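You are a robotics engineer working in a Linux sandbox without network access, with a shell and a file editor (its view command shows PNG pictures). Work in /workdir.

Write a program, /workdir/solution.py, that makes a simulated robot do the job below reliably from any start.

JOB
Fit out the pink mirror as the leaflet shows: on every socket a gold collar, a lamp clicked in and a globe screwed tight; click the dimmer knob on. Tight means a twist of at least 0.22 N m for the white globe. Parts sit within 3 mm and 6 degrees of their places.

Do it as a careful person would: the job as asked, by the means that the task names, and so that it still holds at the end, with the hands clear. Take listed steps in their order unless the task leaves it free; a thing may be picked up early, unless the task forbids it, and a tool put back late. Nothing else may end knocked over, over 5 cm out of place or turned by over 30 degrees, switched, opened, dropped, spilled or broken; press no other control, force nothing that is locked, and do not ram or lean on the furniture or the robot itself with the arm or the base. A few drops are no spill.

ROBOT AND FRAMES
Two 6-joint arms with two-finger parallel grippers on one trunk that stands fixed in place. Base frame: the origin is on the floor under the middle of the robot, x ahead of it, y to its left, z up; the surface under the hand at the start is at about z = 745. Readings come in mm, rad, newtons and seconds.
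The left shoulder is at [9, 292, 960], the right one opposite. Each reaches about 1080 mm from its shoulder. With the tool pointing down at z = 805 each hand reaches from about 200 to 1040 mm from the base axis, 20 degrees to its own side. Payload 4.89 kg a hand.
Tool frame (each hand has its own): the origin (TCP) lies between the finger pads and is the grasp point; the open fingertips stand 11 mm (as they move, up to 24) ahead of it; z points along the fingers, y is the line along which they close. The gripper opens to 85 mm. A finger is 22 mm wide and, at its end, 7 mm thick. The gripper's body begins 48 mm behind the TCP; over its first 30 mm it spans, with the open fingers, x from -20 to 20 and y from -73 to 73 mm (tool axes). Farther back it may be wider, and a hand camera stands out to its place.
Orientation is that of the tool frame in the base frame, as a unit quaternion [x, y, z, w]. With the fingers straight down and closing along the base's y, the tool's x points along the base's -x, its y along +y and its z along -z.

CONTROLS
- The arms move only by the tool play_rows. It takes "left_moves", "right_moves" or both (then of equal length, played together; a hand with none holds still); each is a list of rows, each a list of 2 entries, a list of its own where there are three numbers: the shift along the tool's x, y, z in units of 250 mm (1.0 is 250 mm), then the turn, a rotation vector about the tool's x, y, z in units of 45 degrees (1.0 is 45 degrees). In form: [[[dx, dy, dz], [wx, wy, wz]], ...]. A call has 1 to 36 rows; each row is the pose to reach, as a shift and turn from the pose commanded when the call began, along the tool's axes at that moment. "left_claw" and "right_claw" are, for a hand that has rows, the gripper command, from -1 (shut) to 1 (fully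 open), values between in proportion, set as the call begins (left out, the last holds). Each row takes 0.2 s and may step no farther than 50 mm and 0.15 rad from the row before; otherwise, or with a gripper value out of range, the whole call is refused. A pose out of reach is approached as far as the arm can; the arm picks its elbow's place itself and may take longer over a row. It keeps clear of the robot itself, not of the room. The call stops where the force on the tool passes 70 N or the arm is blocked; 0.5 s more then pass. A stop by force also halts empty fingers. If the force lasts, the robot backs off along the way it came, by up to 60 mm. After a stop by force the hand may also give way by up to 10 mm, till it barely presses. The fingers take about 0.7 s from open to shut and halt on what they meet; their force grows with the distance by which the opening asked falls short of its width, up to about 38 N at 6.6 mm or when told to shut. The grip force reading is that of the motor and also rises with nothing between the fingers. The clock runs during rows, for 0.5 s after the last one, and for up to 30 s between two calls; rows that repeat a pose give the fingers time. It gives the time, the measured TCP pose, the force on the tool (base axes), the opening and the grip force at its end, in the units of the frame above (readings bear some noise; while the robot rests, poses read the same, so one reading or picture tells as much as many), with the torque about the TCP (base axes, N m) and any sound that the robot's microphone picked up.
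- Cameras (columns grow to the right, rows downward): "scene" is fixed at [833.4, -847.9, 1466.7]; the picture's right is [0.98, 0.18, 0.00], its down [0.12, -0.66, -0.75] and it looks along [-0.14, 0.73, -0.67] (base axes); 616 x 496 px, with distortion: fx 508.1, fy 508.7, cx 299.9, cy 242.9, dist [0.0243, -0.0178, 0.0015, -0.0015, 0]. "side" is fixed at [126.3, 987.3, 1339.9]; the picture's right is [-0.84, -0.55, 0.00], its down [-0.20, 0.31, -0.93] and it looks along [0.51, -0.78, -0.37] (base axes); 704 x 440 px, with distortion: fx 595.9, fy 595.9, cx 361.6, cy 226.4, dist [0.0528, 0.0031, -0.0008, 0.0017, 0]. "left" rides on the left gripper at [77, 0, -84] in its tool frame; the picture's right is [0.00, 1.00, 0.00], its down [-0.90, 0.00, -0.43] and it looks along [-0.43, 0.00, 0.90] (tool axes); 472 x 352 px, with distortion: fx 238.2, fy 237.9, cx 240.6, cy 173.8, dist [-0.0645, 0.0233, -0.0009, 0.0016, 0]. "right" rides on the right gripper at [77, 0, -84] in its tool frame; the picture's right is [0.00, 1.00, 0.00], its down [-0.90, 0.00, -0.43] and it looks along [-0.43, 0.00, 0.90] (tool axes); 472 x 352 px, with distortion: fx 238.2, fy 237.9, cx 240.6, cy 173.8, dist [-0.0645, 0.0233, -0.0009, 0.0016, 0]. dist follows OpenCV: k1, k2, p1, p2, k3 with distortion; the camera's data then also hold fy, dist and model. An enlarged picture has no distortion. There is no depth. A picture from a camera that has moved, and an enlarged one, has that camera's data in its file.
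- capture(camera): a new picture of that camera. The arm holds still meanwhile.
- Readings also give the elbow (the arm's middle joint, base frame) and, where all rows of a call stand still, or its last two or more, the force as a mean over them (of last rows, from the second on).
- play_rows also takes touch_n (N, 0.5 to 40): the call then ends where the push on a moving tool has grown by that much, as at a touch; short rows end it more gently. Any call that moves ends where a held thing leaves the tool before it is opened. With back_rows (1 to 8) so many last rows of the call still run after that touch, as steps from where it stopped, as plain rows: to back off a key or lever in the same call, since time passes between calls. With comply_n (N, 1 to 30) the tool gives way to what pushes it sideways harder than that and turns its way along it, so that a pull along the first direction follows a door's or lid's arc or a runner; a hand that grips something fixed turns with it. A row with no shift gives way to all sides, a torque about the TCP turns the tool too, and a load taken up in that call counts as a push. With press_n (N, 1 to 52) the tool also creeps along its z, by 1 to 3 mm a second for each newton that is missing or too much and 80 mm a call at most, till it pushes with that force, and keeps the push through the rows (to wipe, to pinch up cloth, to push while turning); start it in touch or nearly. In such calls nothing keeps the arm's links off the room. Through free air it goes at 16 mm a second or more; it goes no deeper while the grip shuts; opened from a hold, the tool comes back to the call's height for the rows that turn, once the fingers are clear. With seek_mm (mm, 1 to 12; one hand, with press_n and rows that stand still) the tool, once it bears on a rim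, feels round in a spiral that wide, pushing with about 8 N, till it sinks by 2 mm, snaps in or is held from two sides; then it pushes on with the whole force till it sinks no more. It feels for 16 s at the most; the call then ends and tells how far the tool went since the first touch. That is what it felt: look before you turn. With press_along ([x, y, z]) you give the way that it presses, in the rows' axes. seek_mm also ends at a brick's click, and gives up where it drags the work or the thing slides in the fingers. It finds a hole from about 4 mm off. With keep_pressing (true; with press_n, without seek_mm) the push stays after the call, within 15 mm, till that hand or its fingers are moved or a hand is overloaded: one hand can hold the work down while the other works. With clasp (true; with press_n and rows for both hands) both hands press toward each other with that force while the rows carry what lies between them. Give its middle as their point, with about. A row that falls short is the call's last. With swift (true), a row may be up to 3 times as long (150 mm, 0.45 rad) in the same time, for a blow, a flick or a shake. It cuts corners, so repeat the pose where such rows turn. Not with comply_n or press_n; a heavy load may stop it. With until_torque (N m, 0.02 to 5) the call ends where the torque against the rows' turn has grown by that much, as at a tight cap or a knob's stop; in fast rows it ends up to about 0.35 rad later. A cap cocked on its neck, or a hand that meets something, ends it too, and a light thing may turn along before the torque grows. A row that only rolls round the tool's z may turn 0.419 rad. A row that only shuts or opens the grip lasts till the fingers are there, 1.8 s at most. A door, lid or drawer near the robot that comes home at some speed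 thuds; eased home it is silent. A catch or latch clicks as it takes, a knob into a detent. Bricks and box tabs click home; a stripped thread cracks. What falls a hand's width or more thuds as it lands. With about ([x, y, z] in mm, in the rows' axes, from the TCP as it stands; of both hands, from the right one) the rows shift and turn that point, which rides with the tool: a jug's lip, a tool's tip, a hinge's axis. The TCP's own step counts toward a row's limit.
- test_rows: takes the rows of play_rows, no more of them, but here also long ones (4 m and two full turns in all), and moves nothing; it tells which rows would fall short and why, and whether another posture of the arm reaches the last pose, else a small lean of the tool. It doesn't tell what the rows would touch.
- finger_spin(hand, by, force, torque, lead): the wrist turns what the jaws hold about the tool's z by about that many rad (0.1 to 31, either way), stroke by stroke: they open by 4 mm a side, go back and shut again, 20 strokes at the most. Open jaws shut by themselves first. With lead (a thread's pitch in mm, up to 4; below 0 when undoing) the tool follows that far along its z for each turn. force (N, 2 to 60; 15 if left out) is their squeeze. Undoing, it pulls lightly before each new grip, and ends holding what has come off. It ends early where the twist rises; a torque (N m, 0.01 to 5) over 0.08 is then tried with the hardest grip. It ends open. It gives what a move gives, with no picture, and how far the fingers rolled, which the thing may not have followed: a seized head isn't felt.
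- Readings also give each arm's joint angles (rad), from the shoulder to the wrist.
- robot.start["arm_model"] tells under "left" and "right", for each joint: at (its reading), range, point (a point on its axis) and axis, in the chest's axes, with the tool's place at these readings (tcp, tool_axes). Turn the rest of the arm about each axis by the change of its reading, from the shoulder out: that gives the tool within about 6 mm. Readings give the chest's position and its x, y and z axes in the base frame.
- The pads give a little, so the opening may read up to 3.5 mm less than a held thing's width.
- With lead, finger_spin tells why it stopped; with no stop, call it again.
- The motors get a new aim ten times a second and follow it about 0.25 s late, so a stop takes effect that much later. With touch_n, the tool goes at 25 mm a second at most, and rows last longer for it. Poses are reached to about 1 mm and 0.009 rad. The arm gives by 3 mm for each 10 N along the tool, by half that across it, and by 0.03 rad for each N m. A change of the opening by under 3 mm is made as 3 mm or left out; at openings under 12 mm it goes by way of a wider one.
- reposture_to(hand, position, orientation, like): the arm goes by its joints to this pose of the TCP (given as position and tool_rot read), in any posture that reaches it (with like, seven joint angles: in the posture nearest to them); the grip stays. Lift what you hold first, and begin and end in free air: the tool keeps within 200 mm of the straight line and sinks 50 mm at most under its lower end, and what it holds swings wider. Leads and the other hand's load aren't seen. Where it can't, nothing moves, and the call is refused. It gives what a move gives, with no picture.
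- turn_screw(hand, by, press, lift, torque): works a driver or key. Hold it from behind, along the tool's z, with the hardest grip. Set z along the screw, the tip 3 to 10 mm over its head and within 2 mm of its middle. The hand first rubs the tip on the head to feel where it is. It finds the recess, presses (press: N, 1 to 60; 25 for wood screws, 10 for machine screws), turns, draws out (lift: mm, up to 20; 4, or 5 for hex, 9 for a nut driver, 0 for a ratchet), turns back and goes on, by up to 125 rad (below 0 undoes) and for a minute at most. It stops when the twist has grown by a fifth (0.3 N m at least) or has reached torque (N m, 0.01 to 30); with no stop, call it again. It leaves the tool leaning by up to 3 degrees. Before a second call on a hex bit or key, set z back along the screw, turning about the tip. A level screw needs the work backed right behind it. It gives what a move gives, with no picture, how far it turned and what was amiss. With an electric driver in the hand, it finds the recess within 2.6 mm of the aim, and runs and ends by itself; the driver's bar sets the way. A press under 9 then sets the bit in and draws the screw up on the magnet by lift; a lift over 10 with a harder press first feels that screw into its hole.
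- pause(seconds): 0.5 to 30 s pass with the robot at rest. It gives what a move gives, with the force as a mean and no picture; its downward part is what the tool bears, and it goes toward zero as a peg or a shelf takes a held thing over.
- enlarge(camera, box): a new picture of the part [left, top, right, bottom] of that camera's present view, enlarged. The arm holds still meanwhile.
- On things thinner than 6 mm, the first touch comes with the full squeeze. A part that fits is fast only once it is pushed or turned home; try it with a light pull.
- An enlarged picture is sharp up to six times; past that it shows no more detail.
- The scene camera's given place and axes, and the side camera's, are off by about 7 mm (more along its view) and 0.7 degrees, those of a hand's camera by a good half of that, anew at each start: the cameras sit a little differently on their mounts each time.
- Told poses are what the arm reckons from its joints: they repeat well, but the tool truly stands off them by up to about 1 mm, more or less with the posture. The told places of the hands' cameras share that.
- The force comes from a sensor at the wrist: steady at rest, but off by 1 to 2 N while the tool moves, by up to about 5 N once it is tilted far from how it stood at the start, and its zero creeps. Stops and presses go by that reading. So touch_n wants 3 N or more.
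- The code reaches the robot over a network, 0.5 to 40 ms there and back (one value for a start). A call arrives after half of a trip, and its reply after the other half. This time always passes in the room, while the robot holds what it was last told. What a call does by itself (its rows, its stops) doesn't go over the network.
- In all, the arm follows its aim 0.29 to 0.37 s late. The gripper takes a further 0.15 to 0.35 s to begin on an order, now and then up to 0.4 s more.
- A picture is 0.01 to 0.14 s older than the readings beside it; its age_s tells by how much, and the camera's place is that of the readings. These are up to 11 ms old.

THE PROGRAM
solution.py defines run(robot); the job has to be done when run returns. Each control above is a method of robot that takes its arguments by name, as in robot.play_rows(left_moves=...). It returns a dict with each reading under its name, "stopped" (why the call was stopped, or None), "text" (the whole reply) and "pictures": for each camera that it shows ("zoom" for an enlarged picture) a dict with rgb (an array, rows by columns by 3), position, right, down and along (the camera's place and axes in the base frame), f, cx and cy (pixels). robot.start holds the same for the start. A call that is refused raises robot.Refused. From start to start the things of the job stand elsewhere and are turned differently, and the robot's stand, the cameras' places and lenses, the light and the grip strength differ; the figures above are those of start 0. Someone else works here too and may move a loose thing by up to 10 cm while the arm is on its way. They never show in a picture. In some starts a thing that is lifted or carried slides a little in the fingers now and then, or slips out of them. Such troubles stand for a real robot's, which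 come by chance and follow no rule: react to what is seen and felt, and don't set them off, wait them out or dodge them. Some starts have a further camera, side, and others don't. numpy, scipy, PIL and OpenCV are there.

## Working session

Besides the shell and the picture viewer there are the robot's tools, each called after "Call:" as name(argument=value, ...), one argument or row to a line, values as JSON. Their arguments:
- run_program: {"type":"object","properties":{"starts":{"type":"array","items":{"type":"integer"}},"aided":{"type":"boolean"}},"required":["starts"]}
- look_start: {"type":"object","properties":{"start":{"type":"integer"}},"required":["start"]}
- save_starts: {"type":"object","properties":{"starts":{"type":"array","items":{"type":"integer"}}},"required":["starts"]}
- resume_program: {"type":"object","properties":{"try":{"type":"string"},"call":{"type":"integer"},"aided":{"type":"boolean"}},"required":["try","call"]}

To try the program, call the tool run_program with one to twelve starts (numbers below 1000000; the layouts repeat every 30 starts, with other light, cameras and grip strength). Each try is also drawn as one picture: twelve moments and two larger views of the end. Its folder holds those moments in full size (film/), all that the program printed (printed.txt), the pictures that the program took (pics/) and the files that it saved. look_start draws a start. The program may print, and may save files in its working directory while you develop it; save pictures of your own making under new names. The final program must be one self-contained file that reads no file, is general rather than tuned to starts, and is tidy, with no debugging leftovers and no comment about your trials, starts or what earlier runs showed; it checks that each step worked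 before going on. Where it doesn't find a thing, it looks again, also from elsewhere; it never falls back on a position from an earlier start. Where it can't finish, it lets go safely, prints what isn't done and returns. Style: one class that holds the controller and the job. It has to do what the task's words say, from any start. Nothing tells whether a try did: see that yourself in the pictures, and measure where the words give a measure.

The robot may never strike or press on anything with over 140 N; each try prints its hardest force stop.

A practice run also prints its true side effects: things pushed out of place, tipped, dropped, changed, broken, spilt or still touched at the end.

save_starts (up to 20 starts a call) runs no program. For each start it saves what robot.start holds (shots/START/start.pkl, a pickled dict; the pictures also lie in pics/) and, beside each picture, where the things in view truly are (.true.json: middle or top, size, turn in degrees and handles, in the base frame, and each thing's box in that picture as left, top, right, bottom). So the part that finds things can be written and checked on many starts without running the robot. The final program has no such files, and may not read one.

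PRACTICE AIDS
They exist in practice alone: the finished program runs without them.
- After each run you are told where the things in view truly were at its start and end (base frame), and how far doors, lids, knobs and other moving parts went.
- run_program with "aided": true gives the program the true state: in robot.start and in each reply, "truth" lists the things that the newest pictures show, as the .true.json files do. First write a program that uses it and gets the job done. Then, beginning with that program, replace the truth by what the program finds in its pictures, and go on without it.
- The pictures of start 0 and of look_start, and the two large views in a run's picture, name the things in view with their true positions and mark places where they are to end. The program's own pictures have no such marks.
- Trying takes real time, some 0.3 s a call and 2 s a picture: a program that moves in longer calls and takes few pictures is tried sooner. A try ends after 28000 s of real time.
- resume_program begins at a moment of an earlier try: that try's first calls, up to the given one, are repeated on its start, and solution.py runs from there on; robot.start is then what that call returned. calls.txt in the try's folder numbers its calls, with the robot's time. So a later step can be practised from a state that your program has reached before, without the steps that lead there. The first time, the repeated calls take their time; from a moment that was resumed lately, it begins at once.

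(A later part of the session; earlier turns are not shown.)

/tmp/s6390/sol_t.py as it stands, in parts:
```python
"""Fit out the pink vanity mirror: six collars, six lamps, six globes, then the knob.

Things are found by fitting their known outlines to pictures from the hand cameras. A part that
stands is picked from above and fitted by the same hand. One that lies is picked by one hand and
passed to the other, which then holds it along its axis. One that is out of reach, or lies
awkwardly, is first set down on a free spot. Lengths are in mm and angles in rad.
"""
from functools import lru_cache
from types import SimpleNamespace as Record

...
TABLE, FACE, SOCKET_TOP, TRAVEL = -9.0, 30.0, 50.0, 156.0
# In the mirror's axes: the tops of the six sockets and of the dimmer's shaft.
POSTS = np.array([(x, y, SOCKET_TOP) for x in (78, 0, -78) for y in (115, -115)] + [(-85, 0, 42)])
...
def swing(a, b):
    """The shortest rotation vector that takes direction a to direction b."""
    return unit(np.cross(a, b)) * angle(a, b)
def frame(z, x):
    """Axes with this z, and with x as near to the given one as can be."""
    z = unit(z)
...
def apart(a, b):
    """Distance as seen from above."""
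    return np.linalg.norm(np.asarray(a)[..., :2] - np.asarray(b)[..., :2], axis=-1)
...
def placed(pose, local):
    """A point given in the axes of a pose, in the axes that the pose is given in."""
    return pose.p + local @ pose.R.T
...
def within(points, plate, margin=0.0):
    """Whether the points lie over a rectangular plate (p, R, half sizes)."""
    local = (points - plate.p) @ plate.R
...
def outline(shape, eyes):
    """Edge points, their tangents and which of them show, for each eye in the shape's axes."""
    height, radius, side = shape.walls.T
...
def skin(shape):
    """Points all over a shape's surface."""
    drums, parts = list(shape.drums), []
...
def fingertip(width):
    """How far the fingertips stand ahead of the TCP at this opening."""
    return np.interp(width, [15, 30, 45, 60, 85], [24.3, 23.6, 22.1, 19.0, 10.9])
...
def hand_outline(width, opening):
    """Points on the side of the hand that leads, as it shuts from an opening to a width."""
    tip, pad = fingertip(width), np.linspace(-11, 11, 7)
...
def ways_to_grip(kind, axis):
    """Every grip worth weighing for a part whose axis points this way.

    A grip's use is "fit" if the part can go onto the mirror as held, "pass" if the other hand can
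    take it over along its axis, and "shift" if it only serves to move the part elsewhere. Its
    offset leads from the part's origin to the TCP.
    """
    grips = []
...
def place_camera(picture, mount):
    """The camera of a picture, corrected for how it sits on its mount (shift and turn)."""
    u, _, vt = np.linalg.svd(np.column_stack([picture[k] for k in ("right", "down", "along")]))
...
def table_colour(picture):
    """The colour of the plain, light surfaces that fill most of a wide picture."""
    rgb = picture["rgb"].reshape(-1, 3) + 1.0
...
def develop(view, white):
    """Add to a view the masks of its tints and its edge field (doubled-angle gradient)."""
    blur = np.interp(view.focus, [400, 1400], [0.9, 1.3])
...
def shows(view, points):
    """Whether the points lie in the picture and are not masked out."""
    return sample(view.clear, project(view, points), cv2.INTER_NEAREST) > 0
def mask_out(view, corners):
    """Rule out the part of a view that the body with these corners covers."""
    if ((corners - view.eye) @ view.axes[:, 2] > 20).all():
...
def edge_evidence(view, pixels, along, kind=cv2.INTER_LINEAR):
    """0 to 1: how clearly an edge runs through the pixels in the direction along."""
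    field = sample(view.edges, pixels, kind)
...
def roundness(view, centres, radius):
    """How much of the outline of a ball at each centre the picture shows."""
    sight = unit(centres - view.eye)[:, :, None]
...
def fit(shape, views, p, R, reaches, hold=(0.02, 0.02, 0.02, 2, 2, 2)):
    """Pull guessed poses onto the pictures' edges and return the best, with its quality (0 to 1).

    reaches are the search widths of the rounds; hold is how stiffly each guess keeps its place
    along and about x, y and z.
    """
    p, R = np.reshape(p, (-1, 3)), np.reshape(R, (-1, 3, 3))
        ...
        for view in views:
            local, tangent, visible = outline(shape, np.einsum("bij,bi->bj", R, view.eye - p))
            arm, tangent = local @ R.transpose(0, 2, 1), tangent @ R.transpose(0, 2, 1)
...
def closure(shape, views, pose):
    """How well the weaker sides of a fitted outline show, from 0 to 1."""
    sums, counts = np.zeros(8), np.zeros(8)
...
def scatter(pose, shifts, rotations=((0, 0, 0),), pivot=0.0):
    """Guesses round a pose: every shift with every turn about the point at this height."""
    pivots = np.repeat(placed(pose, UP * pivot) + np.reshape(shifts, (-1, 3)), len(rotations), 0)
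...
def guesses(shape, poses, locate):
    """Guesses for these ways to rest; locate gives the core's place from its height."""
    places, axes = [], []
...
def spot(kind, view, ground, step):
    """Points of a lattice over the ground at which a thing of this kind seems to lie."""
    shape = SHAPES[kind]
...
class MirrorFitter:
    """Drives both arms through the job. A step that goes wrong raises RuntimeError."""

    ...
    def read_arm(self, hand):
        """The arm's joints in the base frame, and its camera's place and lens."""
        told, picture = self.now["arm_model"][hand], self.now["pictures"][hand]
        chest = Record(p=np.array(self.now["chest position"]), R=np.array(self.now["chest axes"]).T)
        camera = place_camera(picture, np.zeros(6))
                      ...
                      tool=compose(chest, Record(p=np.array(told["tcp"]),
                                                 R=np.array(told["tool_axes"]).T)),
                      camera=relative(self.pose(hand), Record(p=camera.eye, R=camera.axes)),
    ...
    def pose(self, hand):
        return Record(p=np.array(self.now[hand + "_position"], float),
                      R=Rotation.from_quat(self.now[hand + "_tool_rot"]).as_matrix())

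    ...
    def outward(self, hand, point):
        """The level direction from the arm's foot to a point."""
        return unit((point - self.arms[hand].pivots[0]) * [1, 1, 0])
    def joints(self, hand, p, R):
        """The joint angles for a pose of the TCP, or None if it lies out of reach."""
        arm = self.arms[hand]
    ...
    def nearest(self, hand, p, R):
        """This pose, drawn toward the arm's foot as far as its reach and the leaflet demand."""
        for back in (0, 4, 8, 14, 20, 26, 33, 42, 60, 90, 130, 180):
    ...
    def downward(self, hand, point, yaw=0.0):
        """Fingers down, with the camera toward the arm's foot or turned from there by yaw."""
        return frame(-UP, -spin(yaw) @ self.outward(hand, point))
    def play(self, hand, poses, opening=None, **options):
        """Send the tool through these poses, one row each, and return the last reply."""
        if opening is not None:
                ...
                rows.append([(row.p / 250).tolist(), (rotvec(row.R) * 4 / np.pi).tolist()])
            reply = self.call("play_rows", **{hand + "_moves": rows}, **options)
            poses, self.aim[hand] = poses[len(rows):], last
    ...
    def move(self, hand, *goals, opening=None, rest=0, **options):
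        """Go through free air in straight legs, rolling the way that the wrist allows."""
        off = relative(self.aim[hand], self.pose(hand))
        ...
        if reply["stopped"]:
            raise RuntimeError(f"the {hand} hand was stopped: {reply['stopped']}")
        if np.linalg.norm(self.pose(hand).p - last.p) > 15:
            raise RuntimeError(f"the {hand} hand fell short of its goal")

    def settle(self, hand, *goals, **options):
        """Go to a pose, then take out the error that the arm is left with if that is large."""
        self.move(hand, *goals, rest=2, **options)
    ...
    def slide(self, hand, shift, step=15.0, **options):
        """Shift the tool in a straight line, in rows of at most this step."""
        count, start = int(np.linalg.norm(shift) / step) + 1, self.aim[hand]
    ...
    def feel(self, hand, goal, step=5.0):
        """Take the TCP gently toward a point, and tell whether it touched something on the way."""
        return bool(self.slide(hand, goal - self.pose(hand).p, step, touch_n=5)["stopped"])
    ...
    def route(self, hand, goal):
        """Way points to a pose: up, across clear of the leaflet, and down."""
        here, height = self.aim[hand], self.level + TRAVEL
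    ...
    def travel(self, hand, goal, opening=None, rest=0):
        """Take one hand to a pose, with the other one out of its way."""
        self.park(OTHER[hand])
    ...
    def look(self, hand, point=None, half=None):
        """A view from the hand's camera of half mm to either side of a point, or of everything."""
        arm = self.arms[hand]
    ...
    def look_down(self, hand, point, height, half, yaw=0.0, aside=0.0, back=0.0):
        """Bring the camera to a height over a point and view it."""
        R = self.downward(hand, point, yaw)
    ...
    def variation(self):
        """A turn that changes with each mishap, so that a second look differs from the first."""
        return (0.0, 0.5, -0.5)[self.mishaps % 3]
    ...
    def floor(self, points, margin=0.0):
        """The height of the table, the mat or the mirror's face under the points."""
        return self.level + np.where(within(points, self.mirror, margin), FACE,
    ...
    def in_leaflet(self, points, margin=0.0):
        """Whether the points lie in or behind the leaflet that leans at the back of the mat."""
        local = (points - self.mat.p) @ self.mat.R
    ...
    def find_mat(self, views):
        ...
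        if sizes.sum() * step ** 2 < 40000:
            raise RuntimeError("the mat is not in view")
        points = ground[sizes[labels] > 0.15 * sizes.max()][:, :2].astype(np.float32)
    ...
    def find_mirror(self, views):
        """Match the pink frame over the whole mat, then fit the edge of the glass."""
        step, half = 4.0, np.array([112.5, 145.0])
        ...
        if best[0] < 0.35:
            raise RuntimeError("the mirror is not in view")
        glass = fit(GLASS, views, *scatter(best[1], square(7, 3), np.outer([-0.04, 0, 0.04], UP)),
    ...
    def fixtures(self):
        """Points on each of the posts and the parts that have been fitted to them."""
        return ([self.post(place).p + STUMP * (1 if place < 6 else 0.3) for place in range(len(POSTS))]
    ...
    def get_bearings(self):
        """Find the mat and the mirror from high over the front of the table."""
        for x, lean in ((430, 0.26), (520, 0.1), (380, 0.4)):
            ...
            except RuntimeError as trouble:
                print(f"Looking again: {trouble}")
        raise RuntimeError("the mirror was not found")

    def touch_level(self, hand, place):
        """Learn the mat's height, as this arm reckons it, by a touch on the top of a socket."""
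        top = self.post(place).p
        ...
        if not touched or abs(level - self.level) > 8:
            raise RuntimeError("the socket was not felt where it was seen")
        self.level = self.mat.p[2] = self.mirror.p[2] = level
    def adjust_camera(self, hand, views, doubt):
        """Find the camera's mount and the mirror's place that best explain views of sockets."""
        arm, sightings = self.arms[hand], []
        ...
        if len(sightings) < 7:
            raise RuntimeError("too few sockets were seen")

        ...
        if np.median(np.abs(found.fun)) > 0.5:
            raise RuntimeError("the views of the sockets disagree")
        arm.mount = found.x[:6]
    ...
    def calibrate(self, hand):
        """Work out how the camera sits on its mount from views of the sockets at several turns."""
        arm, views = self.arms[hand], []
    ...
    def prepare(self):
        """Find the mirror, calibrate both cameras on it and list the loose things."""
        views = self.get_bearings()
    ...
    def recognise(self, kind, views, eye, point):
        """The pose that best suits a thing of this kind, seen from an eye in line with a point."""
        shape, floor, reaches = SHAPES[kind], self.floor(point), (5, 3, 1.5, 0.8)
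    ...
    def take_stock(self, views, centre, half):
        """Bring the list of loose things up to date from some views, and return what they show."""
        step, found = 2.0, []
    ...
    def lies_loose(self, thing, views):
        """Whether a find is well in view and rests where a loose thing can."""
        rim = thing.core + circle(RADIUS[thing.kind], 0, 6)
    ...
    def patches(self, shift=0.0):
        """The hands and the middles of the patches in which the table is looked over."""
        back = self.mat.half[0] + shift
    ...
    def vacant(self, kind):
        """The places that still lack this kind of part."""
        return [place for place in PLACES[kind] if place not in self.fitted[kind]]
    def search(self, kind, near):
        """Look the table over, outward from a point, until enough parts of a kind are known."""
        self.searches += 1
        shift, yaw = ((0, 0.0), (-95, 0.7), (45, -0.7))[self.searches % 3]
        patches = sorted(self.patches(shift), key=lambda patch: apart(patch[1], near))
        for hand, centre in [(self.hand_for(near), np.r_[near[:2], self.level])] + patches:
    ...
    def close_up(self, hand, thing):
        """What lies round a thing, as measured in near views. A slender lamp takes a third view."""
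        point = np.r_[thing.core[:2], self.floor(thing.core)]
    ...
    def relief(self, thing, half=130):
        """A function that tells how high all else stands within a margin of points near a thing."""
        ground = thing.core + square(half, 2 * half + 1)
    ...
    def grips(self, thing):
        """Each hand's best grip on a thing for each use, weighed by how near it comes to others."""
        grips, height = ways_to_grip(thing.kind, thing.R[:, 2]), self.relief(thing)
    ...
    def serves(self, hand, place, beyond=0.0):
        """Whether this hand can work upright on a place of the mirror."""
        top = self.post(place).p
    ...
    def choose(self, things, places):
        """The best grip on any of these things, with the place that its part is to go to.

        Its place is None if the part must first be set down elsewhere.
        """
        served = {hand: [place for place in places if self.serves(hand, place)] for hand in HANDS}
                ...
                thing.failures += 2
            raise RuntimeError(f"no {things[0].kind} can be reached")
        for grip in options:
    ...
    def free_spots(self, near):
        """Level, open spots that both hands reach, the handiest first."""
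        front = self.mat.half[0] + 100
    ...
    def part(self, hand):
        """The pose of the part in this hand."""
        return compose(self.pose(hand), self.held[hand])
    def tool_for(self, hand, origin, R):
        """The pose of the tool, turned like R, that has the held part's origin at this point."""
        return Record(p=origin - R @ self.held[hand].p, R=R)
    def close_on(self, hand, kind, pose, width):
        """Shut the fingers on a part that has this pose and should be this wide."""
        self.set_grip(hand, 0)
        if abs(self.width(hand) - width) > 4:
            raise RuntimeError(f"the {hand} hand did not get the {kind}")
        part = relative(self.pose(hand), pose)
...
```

View /workdir/runs/024_start75/film.png

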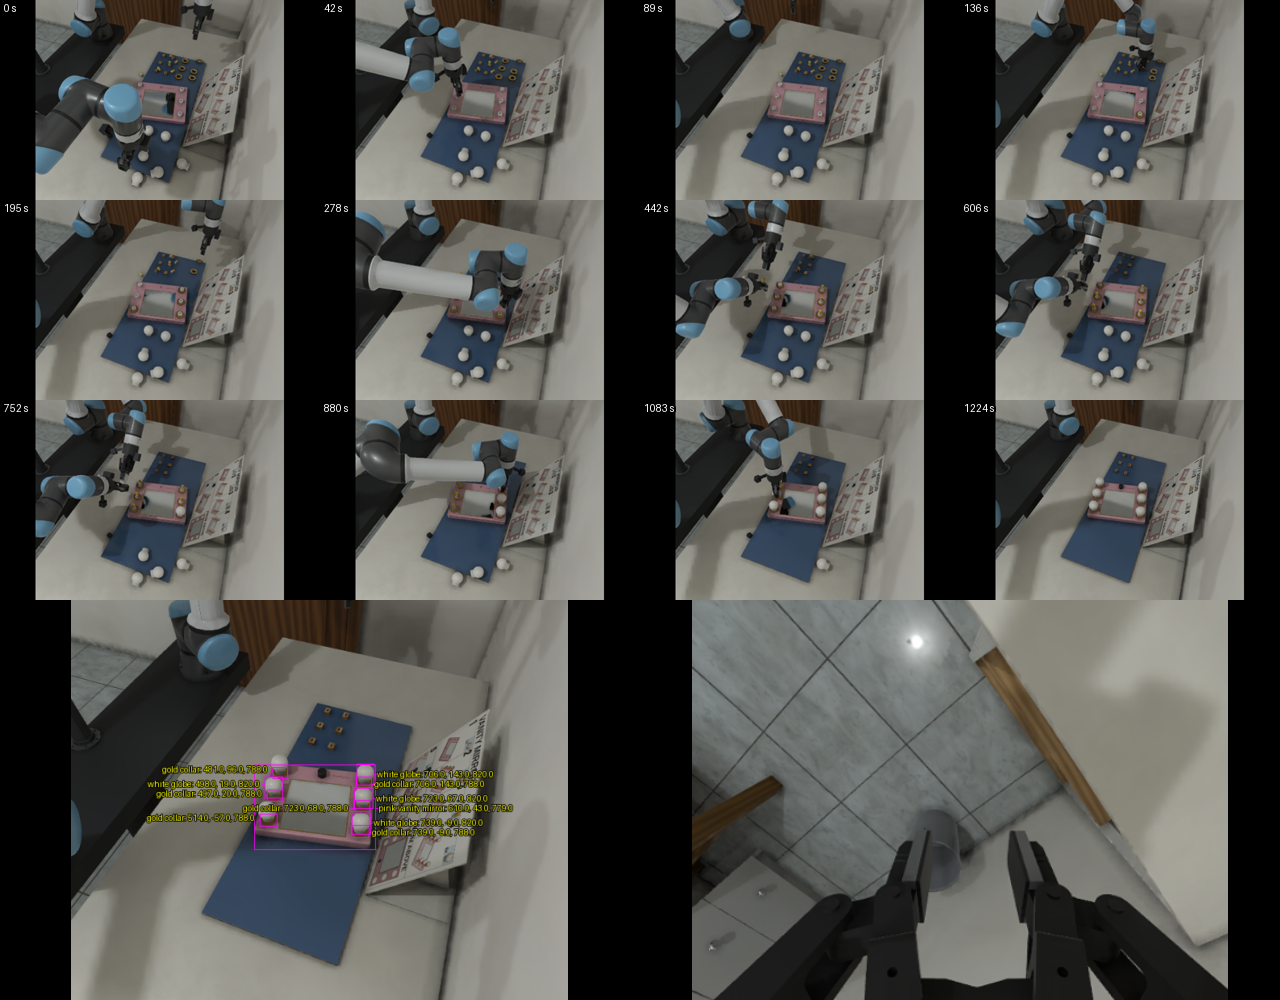

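```bash
cd /workdir && cp -r src src_bak_024 && awk 'length>100 {print FILENAME":"FNR": "length}' src/a_head.py src/b_job.py src/b_work.py | wc -l; awk 'length>100 {print FILENAME":"FNR": "$0}' src/a_head.py src/b_job.py src/b_work.py | sed 's/src\///' | cut -c1-160; python3 - <<'E'
import ast,re
s=''.join(open(f'/workdir/src/{p}.py').read() for p in ('a_head','b_job','b_work','c_run'))
t=ast.parse(s)
names=[n.name for n in ast.walk(t) if isinstance(n,ast.FunctionDef)]+[x.id for n in t.body if isinstance(n,ast.Assign) for tt in n.targets for x in ast.walk(tt) if isinstance(x,ast.Name)]
print([n for n in names if len(re.findall(r'\b'+n+r'\b',s))<2])
for f in ast.walk(t):
    if isinstance(f,ast.FunctionDef):
        st={n.id for n in ast.walk(f) if isinstance(n,ast.Name) and isinstance(n.ctx,ast.Store)}|{a.arg for a in f.args.args}
        ld={n.id for n in ast.walk(f) if isinstance(n,ast.Name) and isinstance(n.ctx,ast.Load)}
        if st-ld-{'_'}: print(f.name,st-ld-{'_'})
print([f.name for f in ast.walk(t) if isinstance(f,ast.FunctionDef) and not ast.get_docstring(f) and f.end_lineno-f.lineno>4])
E
```

```text
62
a_head.py:221:                lines=2 * rectangle(-1.92, 1.92, -5.4, 5.4, 0), tint="white", spots=circle(7.5, 0, 8))
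a_head.py:237:         parts += [circle(radius, height, int(6 * radius) + 1) for height in np.arange(low, high + 0.5)]
a_head.py:320:                     passes = way < 0 and height == heights[0] and 80 < spread < 122 and abs(skew) < 30
a_head.py:359:         white=grey & (total > 1.2), black=(red + yellow > -0.1) & (yellow < 0.05) & (red < 0.04) & (total < 1.7),
a_head.py:465:         local, tangent, visible = (each[0] for each in outline(shape, (view.eye - pose.p)[None] @ pose.R))
a_head.py:469:         evidence = np.max([edge_evidence(view, pixels + unit(along[:, ::-1] * [1, -1]) * slack, along)
a_head.py:471:         sectors = (bearing((pixels - project(view, placed(pose, UP * shape.core))).T) * 4 / np.pi % 8).astype(int)
a_head.py:490:     return (sum(sample(view.tints[tint], project(view, ground)) * shows(view, ground) for view in views)
b_job.py:55:         change[0] = arm.axes[0, 2] * (bearing(p - arm.pivots[0]) - bearing(arm.tool.p - arm.pivots[0]))
b_job.py:70:             jacobian = np.hstack([np.cross(axes, tool.p - pivots[:6]) / 300, np.cross(axes, tool.R[:, 2])])
b_job.py:126:             poses += [Record(p=last.p + (goal.p - last.p) * u, R=rot(tilt * u) @ last.R @ spin(roll * u))
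b_job.py:161:             ends[1:1] = [shifted(end, -self.mat.R[:, 0] * max(0, relative(self.mat, end).p[0] - self.mat.half[0]))
b_job.py:190:             span = size / size[0] * np.clip(half * arm.lens.focus / local[2], size[0] / 12, size[0] / 2)
b_job.py:191:             middle = np.clip(local[:2] / local[2] * arm.lens.focus + arm.lens.centre, span, size - span)
b_job.py:193:         picture = self.robot.enlarge(camera=hand, box=[int(round(edge)) for edge in box])["pictures"]["zoom"]
b_job.py:239:         self.mat = Record(p=np.r_[centre, self.level], R=spin((yaw + np.pi / 2) % np.pi - np.pi / 2),
b_job.py:253:             match = cv2.matchTemplate(pink, (1.7 * band - 0.7 * near).astype(np.float32), cv2.TM_CCORR)
b_job.py:256:                 best = match.max() / band.sum(), Record(p=ground[row + 50, column + 50] - UP * FACE, R=R)
b_job.py:276:         return ([self.post(place).p + STUMP * (1 if place < 6 else 0.3) for place in range(len(POSTS))]
b_job.py:286:                 self.move(hand, Record(p=np.array([x, 230 * SIDE[hand], self.level + 330]), R=R), opening=85)
b_job.py:322:             mirror, errors = Record(p=self.mirror.p + np.r_[x[6:8], 0], R=spin(x[8]) @ self.mirror.R), []
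b_job.py:325:                 errors.append((project(view, top) - pixel) * np.linalg.norm(top - view.eye) / view.focus)
b_job.py:343:             self.travel(hand, self.nearest(hand, middle + UP * (height - 84) - R[:, 0] * 10, R), 85, rest=3)
b_job.py:364:         """The ways in which a globe with its ball here can have the rim of its neck on the ground."""
b_job.py:388:             ball = fit(BALL, views, *guesses(BALL, [(0, 1, 13), (0, 1, 22), (0, 1, 31)], on_sight_line), reaches)
b_job.py:419:                     if self.in_leaflet(point, 5) or any(apart(point, old) < 0.7 * RADIUS[kind] for old in tried):
b_job.py:443:         lowest = (thing.p + SKINS[thing.kind][::7] @ thing.R.T)[:, 2].min() - self.floor(thing.core, 20)
b_job.py:450:         return any(apart(one.core, point) < RADIUS[other.kind] + 2 for one, other in ((a, b), (b, a))
b_job.py:457:                 for hand in HANDS[::-1] for y, xs in ((160, (-390, -190, 0)), (460, (0, -190, -390)))
b_job.py:484:         views = [self.look_down(hand, point, 245, 105, self.variation(), *offset) for offset in offsets]
b_work.py:34:         for margin, air, penalty, per_mm in ((1, 0.6, CLASH + 1, 5), (2, 0.9, 4, 0), (4, 0.9, 1.5, 0)):
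b_work.py:46:                 grip = Record(**vars(grips[index]), hand=hand, thing=thing, p=thing.p + grips[index].offset)
b_work.py:88:                 rivals = sum(other.fitter == grip.fitter and other.place is not None for other in options)
b_work.py:98:         spots = placed(self.mat, lattice(np.arange(-front, 60, 10), np.arange(-400, 401, 10)).reshape(-1, 3))
b_work.py:173:                     and not self.in_leaflet(fingers, 1).any() and self.reaches(hand, start + UP * 40, R)):
b_work.py:177:                                      cost=20 * crowding - min(bite, 8) + 0.5 * abs(way @ thing.R[:, 2])))
b_work.py:185:             thing.p, thing.core, thing.failures = thing.p + push.way * by, thing.core + push.way * by, 0
b_work.py:196:             resting = UP if axis[2] > 0.7 else unit(axis * [1, 1, 0]) + UP * 0.14 * (part.kind == "globe")
b_work.py:199:             points = np.vstack([placed(part, SKINS[part.kind]), hand_outline(round(part.width), round(part.width))])
b_work.py:214:         """Where two hands meet, and the two directions, this far apart, in which they point there."""
b_work.py:221:         return self.look(camera, placed(part, UP * (SHAPES[kind].core - 5)), 1.2 * RADIUS[kind] + 24)
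b_work.py:237:         tried = scatter(part, square(4, 3)[..., :2] @ axes[::2], np.outer([0, 0.25, -0.25], axes[1]), shape.core)
b_work.py:238:         others = [Record(**dict(vars(other), eye=other.eye + across * slip)) for slip in range(-3, 4)]
b_work.py:261:             self.move(hand, Record(p=tool.p, R=tool.R @ spin(-np.copysign(1.4, tool.R[2, 1]))), rest=2)
b_work.py:265:         """Measure the part with the hand's own camera, and tell whether it has moved in the fingers."""
b_work.py:268:         tried = scatter(part, np.outer([0, 3, -3], axes[0]), np.outer(tilts, axes[1]), SHAPES[kind].core)
b_work.py:279:         self.travel(hand, self.tool_for(hand, point, frame(across, [-1, 0, 0]) @ spin(self.variation())))
b_work.py:280:         self.move(viewer, *self.route(viewer, Record(p=point - toward * 55, R=frame(toward, across))),
b_work.py:289:         width, depth, opening = {"lamp": (13.5, 37.3, 30), "globe": (44, 40, 62)}.get(part.kind, (25, 33, 40))
b_work.py:290:         self.travel(giver, self.tool_for(giver, point, frame(toward, across) @ frame(UP, -part.R[:, 2]).T))
b_work.py:297:             edges = lattice([-11, 11], [0]).reshape(-1, 3) + UP * [[[fingertip(part.width)]], [[part.p[2] - 22]]]
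b_work.py:300:         if not 1.3 < angle(UP, -part.R[:, 2]) < 2.3 or depth > 44 or angle(-seen.R[:, 2], across) > 0.45:
b_work.py:302:         self.settle(taker, Record(p=placed(seen, UP * depth), R=frame(-seen.R[:, 2], [-1, 0, 0])), touch_n=8)
b_work.py:328:             self.travel(hand, self.nearest(hand, np.r_[post.p[:2], self.level + TRAVEL] - R[:, 0] * 20, R), rest=2)
b_work.py:343:             middle = self.hover(hand, place, {"globe": LAMP_ON_SOCKET, "knob": SHAFT}.get(part.kind, SOCKET))
b_work.py:366:         reply = self.play(hand, [self.aim[hand]] * 12, press_n=force, press_along=(-UP @ R).tolist(), **options)
b_work.py:374:         shape, home = SHAPES[kind], Record(p=np.r_[middle[:2], self.level + HOME[kind]], R=np.eye(3))
b_work.py:429:         """Open, wind the wrist back and close again, upright and centred; tell if a globe is felt."""
b_work.py:443:             twist = self.roll(hand, 0.1 if 0 < twist < 0.2 else 0.05, 0.04, rest=1)[hand + "_torque"][2]
b_work.py:456:             if self.roll(hand, self.wrist_room(hand), 0.415 if stroke < 3 else 0.2, until_torque=0.2)["stopped"]:
b_work.py:484:         top = min((self.post(place).p for place in range(6)), key=lambda top: unit(top - self.mirror.p) @ away)
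b_work.py:502:                 middle = self.hover(hands[0], place, SHAPES["globe"], HOME["globe"] - SOCKET_TOP + 2)
['run', '__init__']
hand_for {'self'}
overlap {'self'}
['inside', 'add', '__init__', 'find_mat', 'pick', 'seat_collar', 'set_globe_on', 'install', 'work', 'misses', 'cost']
```

```bash
cd /workdir && python3 - <<'E'
import re
for run in ['020_start46','021_start63','022_start37','023_start66','024_start75']:
    L=open(f'runs/{run}/log.txt').read().split('\n'); tot=None; out=[]
    for i,l in enumerate(L):
        m=re.search(r' q(-?[\d.]+) ',l)
        if l.strip().startswith('short'): short=l.split()[1]
        if not m or not l.strip().startswith('#'): continue
        q=float(m.group(1))
        if 'roll<screw_tight' in l or 'roll<tighten' in l:
            tot=(tot or 0)+q-last
        if 'let_go<screw_tight' in l: out.append('%s:%.2f'%(short,tot/6.283)); tot=None
        last=q
    print(run,out)
E
W=170 ./lg.sh 024_start75 985 1000 | head -30; grep -A3 "is_on globe" runs/02[0-4]*/log.txt | grep is_on | awk '{print $5,$6,$7,$8}' | tr '\n' ';'
```

```text
020_start46 ['6.1:3.09', '5.3:-3.07', '4.8:-3.06', '5.2:-3.04', '5.7:-3.07', '5.3:-3.05']
021_start63 ['5.1:3.07', '6.0:3.07', '5.6:-3.10', '6.0:-3.12', '6.0:-3.11', '6.4:-3.05']
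022_start37 ['5.6:3.06', '6.4:3.10', '7.4:-3.05', '6.1:-3.02', '6.1:-3.02', '5.8:-3.15']
023_start66 ['6.0:3.05', '8.0:3.07', '5.6:-3.02', '5.8:-3.08', '5.7:-3.02', '5.2:3.05']
024_start75 ['6.2:-3.07', '6.3:-3.06', '6.6:3.09', '4.9:-3.04', '5.8:-3.04', '6.0:-3.06']
 #637 t986.1 roll<regrip l n7 p[514.6 -58.2 836.7] F[0.0 -1.2 0.5] T0.0 w56.0/0 q2.85 
 #638 t987.5 set_grip<regrip l n1 claw=-0.09 p[514.6 -58.2 836.7] F[-0.1 -1.0 0.3] T0.01 w42.8/11 q2.85 
 #639 t990.3 roll<screw_tight l n15 until_torque=0.2 p[514.6 -57.5 835.9] F[1.3 -0.3 0.7] T-0.22 w42.8/10 q0.98 row 12 (left) TORQUE 
 #640 t991.5 roll<tighten l n3 p[514.6 -57.5 835.9] F[0.1 -1.3 0.8] T0.29 w42.5/10 q0.95 
 #641 t992.7 roll<tighten l n3 p[514.6 -57.5 835.9] F[-0.1 -1.5 0.6] T0.3 w42.8/10 q0.91 
 #642 t993.9 roll<tighten l n3 p[514.8 -57.5 835.9] F[-0.2 -0.5 -0.1] T0.37 w43.2/11 q0.86 
 #643 t995.1 set_grip<let_go l n1 claw=0.32 p[513.9 -58.0 835.9] F[0.1 -1.1 0.2] T0.01 w56.0/0 q0.84 
 #644 t996.1 let_go<screw_tight l n2 p[514.8 -57.4 881.2] F[0.0 -0.9 -0.1] T0.0 w56.0/0 q0.84 
 FIT117 is_on globe q0.76 d[-0.2 -0.2 -0. ] tilt0.0
@t996 DONE
@t996 fit_one globe vacant [3 5] known 2 ck 996.1
q0.88 d[-0.3 -0.1 -0.;q0.73 d[-0.5 0.3 -0.;q0.87 d[ 0.1 -0.2;q0.73 d[-0.3 -0.2 -0.;q0.81 d[-0.2 -0.1 -0.;q0.81 d[-0.3 -0.4 -0.;q0.80 d[-0.1 -0.6 -0.;q0.93 d[ 0.7 -0.4;q0.80 d[-0.3 -0. -0.;q0.89 d[-0.3 -0.2 0.;q0.88 d[-0.7 0.1 -0.;q0.90 d[-0.5 0.2 -0.;q0.90 d[-0.3 -0.8 0.;q0.92 d[-0.1 -0.4 -0.;q0.72 d[-0.5 -0.2 0.;q0.62 d[-0.2 0.1 0.;q0.71 d[-0.2 -0. 0.;q0.62 d[-2. -1.3 0.;q0.76 d[ 0.3 -0.2;q0.92 d[0.6 0.1 0.;q0.66 d[0.9 0.1 0.;q0.66 d[0.1 0.1 0.;q0.78 d[-0.2 -0.2 0.;q0.87 d[ 0.6 -0.5;q0.93 d[0.3 0.1 0.;q0.93 d[-0.1 0.2 -0.;q0.89 d[-0.3 -0.1 0.;q0.76 d[-0.2 -0.2 -0.;q0.74 d[-0.1 0.1 -0.;q0.89 d[ 0.1 0.1;
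```

```bash
cd /workdir && cat > src/a_head.py <<'E'
"""Fit out the pink vanity mirror: six collars, six lamps, six globes, then the knob.

Things are found by fitting their known outlines to pictures from the hand cameras. A part that
stands is picked from above and fitted by the same hand. One that lies is picked by one hand and
passed to the other, which then holds it along its axis. One that is out of reach, or lies
awkwardly, is first set down on a free spot.

Lengths are in mm and angles in rad. A pose is a record of a place p and a matrix of axes R.
"""
from functools import lru_cache
from types import SimpleNamespace as Record

import cv2
import numpy as np
from scipy import ndimage
from scipy.optimize import least_squares
from scipy.spatial.transform import Rotation

HANDS = ("left", "right")
OTHER = {"left": "right", "right": "left"}
SIDE = {"left": 1.0, "right": -1.0}
UP = np.array([0.0, 0.0, 1.0])
BACK = np.array([-1.0, 0.0, 0.0])

# Heights over the top of the mat.
TABLE, FACE, SOCKET_TOP, TRAVEL = -9.0, 30.0, 50.0, 156.0
# In the mirror's axes: the tops of the six sockets and of the dimmer's shaft.
POSTS = np.array([(x, y, SOCKET_TOP) for x in (78, 0, -78) for y in (115, -115)] + [(-85, 0, 42)])
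# The posts that each kind of part goes on, in the leaflet's order.
PLACES = {"collar": range(6), "lamp": range(6), "globe": range(6), "knob": [6]}
# The height of each part's origin when it is just clear of its place, and when it is home.
CLEAR = {"collar": 54.0, "lamp": 61.0, "globe": 82.0, "knob": 46.0}
HOME = {"collar": 30.0, "lamp": 50.0, "globe": 39.3, "knob": 31.0}
PITCH = 2.0  # of the globes' thread, which is three turns long
TIGHT = 0.35  # N m, safely over the 0.22 that is asked for
WRIST = 2.85  # how far the wrist is rolled to either side
CLASH = 24.0  # a grip that costs more than this would touch something
ELBOW_ROOM = 415.0  # a hand takes nothing that lies nearer than this to the other arm's foot


# ---------------------------------------------------------------- geometry

def unit(v):
    v = np.asarray(v, float)
    return v / np.maximum(np.linalg.norm(v, axis=-1, keepdims=True), 1e-9)


def rot(vector):
    return Rotation.from_rotvec(vector).as_matrix()


def rotvec(matrix):
    return Rotation.from_matrix(matrix).as_rotvec()


def spin(by):
    return rot(UP * by)


def angle(a, b):
    return np.arccos(np.clip(unit(a) @ unit(b), -1, 1))


def swing(a, b):
    """The shortest rotation vector that takes direction a to direction b."""
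    return unit(np.cross(a, b)) * angle(a, b)


def frame(z, x):
    """Axes with this z, and with x as near to the given one as can be."""
    z = unit(z)
    y = unit(np.cross(z, x))
    return np.column_stack([np.cross(y, z), y, z])


def heading(yaw):
    return np.stack([np.cos(yaw), np.sin(yaw), 0 * yaw], -1)


def bearing(v):
    return np.arctan2(v[1], v[0])


def wrapped(turn, period):
    """The smallest turn that differs from this one by whole periods."""
    return (turn + period / 2) % period - period / 2


def apart(a, b):
    """Distance as seen from above."""
    return np.linalg.norm(np.asarray(a)[..., :2] - np.asarray(b)[..., :2], axis=-1)


def at_height(point, height):
    return np.r_[point[:2], height]


def turns(count):
    return np.arange(count) * 2 * np.pi / count


def circle(radius, height, count):
    return heading(turns(count)) * radius + UP * height


def lattice(xs, ys, z=0.0):
    x, y = np.meshgrid(xs, ys, indexing="ij")
    return np.stack([x, y, np.full(x.shape, z)], -1).astype(float)


def square(half, count):
    return lattice(*[np.linspace(-half, half, count)] * 2)


def placed(pose, local):
    """A point given in the axes of a pose, in the axes that the pose is given in."""
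    return pose.p + local @ pose.R.T


def compose(outer, inner):
    return Record(p=placed(outer, inner.p), R=outer.R @ inner.R)


def relative(outer, pose):
    return Record(p=(pose.p - outer.p) @ outer.R, R=outer.R.T @ pose.R)


def shifted(pose, by):
    return Record(p=pose.p + by, R=pose.R)


def altered(record, **changes):
    return Record(**{**vars(record), **changes})


def within(points, plate, margin=0.0):
    """Whether the points lie over a rectangular plate (p, R, half sizes)."""
    local = (points - plate.p) @ plate.R
    return (np.abs(local[..., :2]) < plate.half + margin).all(-1)


# ---------------------------------------------------------------- shapes

def rectangle(x0, x1, y0, y1, z):
    corners = [(x0, y0, z), (x1, y0, z), (x1, y1, z), (x0, y1, z)]
    return list(zip(corners, corners[1:] + corners[:1]))


def model(gap, rings=(), drums=(), ball=None, block=None, lines=(), bore=0.0, core=0.0, tint=None,
          **facts):
    """A rigid shape round its z axis, with sample points this gap apart on its edges.

    rings are (height, radius), drums (bottom, top, radius), ball (height, radius), block
    (bottom, top, half length, half width) and lines pairs of end points.
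    """
    lines = list(lines)
    if block:
        low, high, a, b = block
        bottom, top = rectangle(-a, a, -b, b, low), rectangle(-a, a, -b, b, high)
        lines += bottom + top + [(u[0], v[0]) for u, v in zip(bottom, top)]
    points, tangents = [np.zeros((0, 3))], [np.zeros((0, 3))]
    for height, radius in rings:
        ring = circle(radius, height, int(2 * np.pi * radius / gap))
        points.append(ring)
        tangents.append(unit(np.cross(UP, ring)))
    for start, end in np.array(lines, float):
        count = int(2 * np.linalg.norm(end - start) / gap) + 1
        points.append(start + np.outer((np.arange(count) + 0.5) / count, end - start))
        tangents.append(np.tile(unit(end - start), (count, 1)))
    walls = [(height, radius, side) for low, high, radius in drums
             for height in np.arange(low + gap / 4, high, gap / 2) for side in (1, -1)]
    return Record(points=np.vstack(points), tangents=np.vstack(tangents), drums=drums, ball=ball,
                  walls=np.reshape(walls, (-1, 3)), block=block, bore=bore, core=core, tint=tint,
                  **facts)


def inside(shape, points, slack):
    """Whether the points lie deeper than the slack inside a shape."""
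    x, y, height = np.moveaxis(points, -1, 0)
    radius = np.hypot(x, y)
    hit = np.zeros(height.shape, bool)
    for low, high, outer in shape.drums:
        hit |= ((height > low + slack) & (height < high - slack) & (radius < outer - slack)
                & (radius >= shape.bore))
    if shape.ball:
        hit |= np.hypot(radius, height - shape.ball[0]) < shape.ball[1] - slack
    if shape.block:
        low, high, a, b = shape.block
        hit |= ((height > low + slack) & (height < high - slack) & (np.abs(x) < a - slack)
                & (np.abs(y) < b - slack))
    return hit


def outline(shape, eyes):
    """Edge points, their tangents and which of them show, for each eye in the shape's axes."""
    height, radius, side = shape.walls.T
    across = np.maximum(np.hypot(eyes[:, :1], eyes[:, 1:2]), radius)
    grazing = heading(np.arctan2(eyes[:, 1:2], eyes[:, :1]) + side * np.arccos(radius / across))
    points = [np.tile(shape.points, (len(eyes), 1, 1)),
              grazing * radius[:, None] + UP * height[:, None]]
    tangents = [np.tile(shape.tangents, (len(eyes), 1, 1)), 0 * grazing + UP]
    steps, slack = np.array([0, 1, 2.5, 5, 8, 12, 18, 26]), 0.15
    if shape.ball:
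        centre, radius = UP * shape.ball[0], shape.ball[1]
        sight = eyes[:, None] - centre
        sine = radius / np.linalg.norm(sight, axis=-1, keepdims=True)
        sight = unit(sight)
        u = unit(np.cross(sight, [0.8, 0.55, 0.25]))
        spokes = np.cos(turns(48))[:, None] * u + np.sin(turns(48))[:, None] * np.cross(sight, u)
        points.append(centre + radius * (spokes * np.sqrt(1 - sine ** 2) + sight * sine))
        tangents.append(np.cross(sight, spokes))
        slack = slack - 0.08 * steps  # an edge that barely shows behind the ball is no use
    points = np.concatenate(points, 1)
    sight_lines = points[:, :, None] + unit(eyes[:, None] - points)[:, :, None] * steps[:, None]
    return points, np.concatenate(tangents, 1), ~inside(shape, sight_lines, slack).any(-1)


def skin(shape):
    """Points all over a shape's surface."""
    drums, parts = list(shape.drums), []
    if shape.ball:
        centre, radius = shape.ball
        drums += [(centre + radius * np.cos(a), centre + radius * np.cos(a), radius * np.sin(a))
                  for a in np.arange(0.05, np.pi, 1.2 / radius)]
    for low, high, radius in drums:
        parts += [circle(radius, z, int(6 * radius) + 1) for z in np.arange(low, high + 0.5)]
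        parts += [circle(r, z, int(6 * r) + 1) for z in (low, high) if high > low
                  for r in np.arange(shape.bore, radius)]
    if shape.block:
        _, high, a, b = shape.block
        parts.append(lattice(np.arange(-a, a + 0.5), np.arange(-b, b + 0.5), high).reshape(-1, 3))
    return np.vstack(parts)


# A part's origin is the middle of the face that it sits on. core is the height of the point by
# which it is spotted, spots are points that show its tint, and poses are the ways that it rests
# as (tilt of its axis in degrees, number of headings to try, height of the core). The odd poses
# can only be told from two views. The holders are the blocks in which the lamps come.
LAMP_BODY = dict(rings=[(0, 7.5), (10, 7.5), (25.2, 6.8), (27, 5)],
                 drums=[(0, 10, 7.5), (10, 25.2, 6.8)], core=18.0, spots=circle(4, 23, 6))
SHAPES = {
    "collar": model(3.0, rings=[(9, 20.5), (9, 12.7), (0, 20.5)], drums=[(0, 9, 20.5)], bore=11.5,
                    core=6.0, tint="gold", spots=circle(16.5, 9, 10),
                    poses=[(0, 1, 6)], odd_poses=[(20, 8, 7)]),
    "lamp": model(2.0, **LAMP_BODY, tint="yellow", poses=[(93, 16, 7), (0, 1, 30)],
                  odd_poses=[(120, 12, 7), (65, 12, 12)]),
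    "globe": model(3.0, rings=[(0, 15.3), (0, 11.5)], drums=[(0, 15, 15.3)], ball=(30.5, 22.5),
                   core=30.5, tint="white", spots=circle(10, 30.5, 6),
                   poses=[(82, 18, 22), (0, 1, 30.5)]),
    "knob": model(2.5, rings=[(0, 12.5), (15.8, 12.5), (16.8, 11.5)], drums=[(0, 15.8, 12.5)],
                  core=8.0, tint="black", spots=circle(7, 8, 6),
                  poses=[(0, 1, 8), (28, 12, 9)], odd_poses=[(90, 12, 12.5)]),
    "holder": model(4.0, block=(0, 12, 9, 11), core=10.0, tint="brown",
                    spots=lattice([-7, 7], [-9, 0, 9], 12).reshape(-1, 3), poses=[(0, 4, 10)]),
}
# Close to the fingers, shadows and highlights spoil a part's tint.
UNTINTED = {kind: altered(shape, tint=None) for kind, shape in SHAPES.items()}
BALL = model(3.0, ball=(30.5, 22.5), core=30.5)
BLADED_LAMP = model(2.0, **LAMP_BODY, block=(-8, 0, 5, 1.4))
SOCKET = model(1.5, rings=[(0, 9.8), (-1, 10.7)], drums=[(-8, -1, 10.7)], tint="white",
               lines=2 * rectangle(-1.92, 1.92, -5.4, 5.4, 0), spots=circle(7.5, 0, 8))
LAMP_ON_SOCKET = model(2.0, rings=LAMP_BODY["rings"] + [(0, 9.8), (-1, 10.7)],
                       drums=LAMP_BODY["drums"] + [(-8, -1, 10.7)], core=10.0, tint="yellow",
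                       spots=LAMP_BODY["spots"])
SHAFT = model(0.8, rings=[(0, 2), (-1, 3)], drums=[(-11, -1, 3)])
GLASS = model(12.0, lines=rectangle(-58, 100, -82, 82, FACE + 2))

SKINS = {kind: skin(shape) for kind, shape in SHAPES.items()}
SKINS["lamp"] = np.vstack([SKINS["lamp"]] + [circle(4, -depth, 20) for depth in range(9)])
STUMP = skin(model(2.0, drums=[(-1, 0, 11)]))
STANDING = {"collar": 0.1, "lamp": 0.4, "knob": 0.15}  # seen tilts that mean upright
RADIUS = {"collar": 20.5, "lamp": 7.5, "globe": 22.5, "knob": 12.5, "holder": 10.0}


def core_of(pose, shape):
    return placed(pose, UP * shape.core)


def overlap(a, b):
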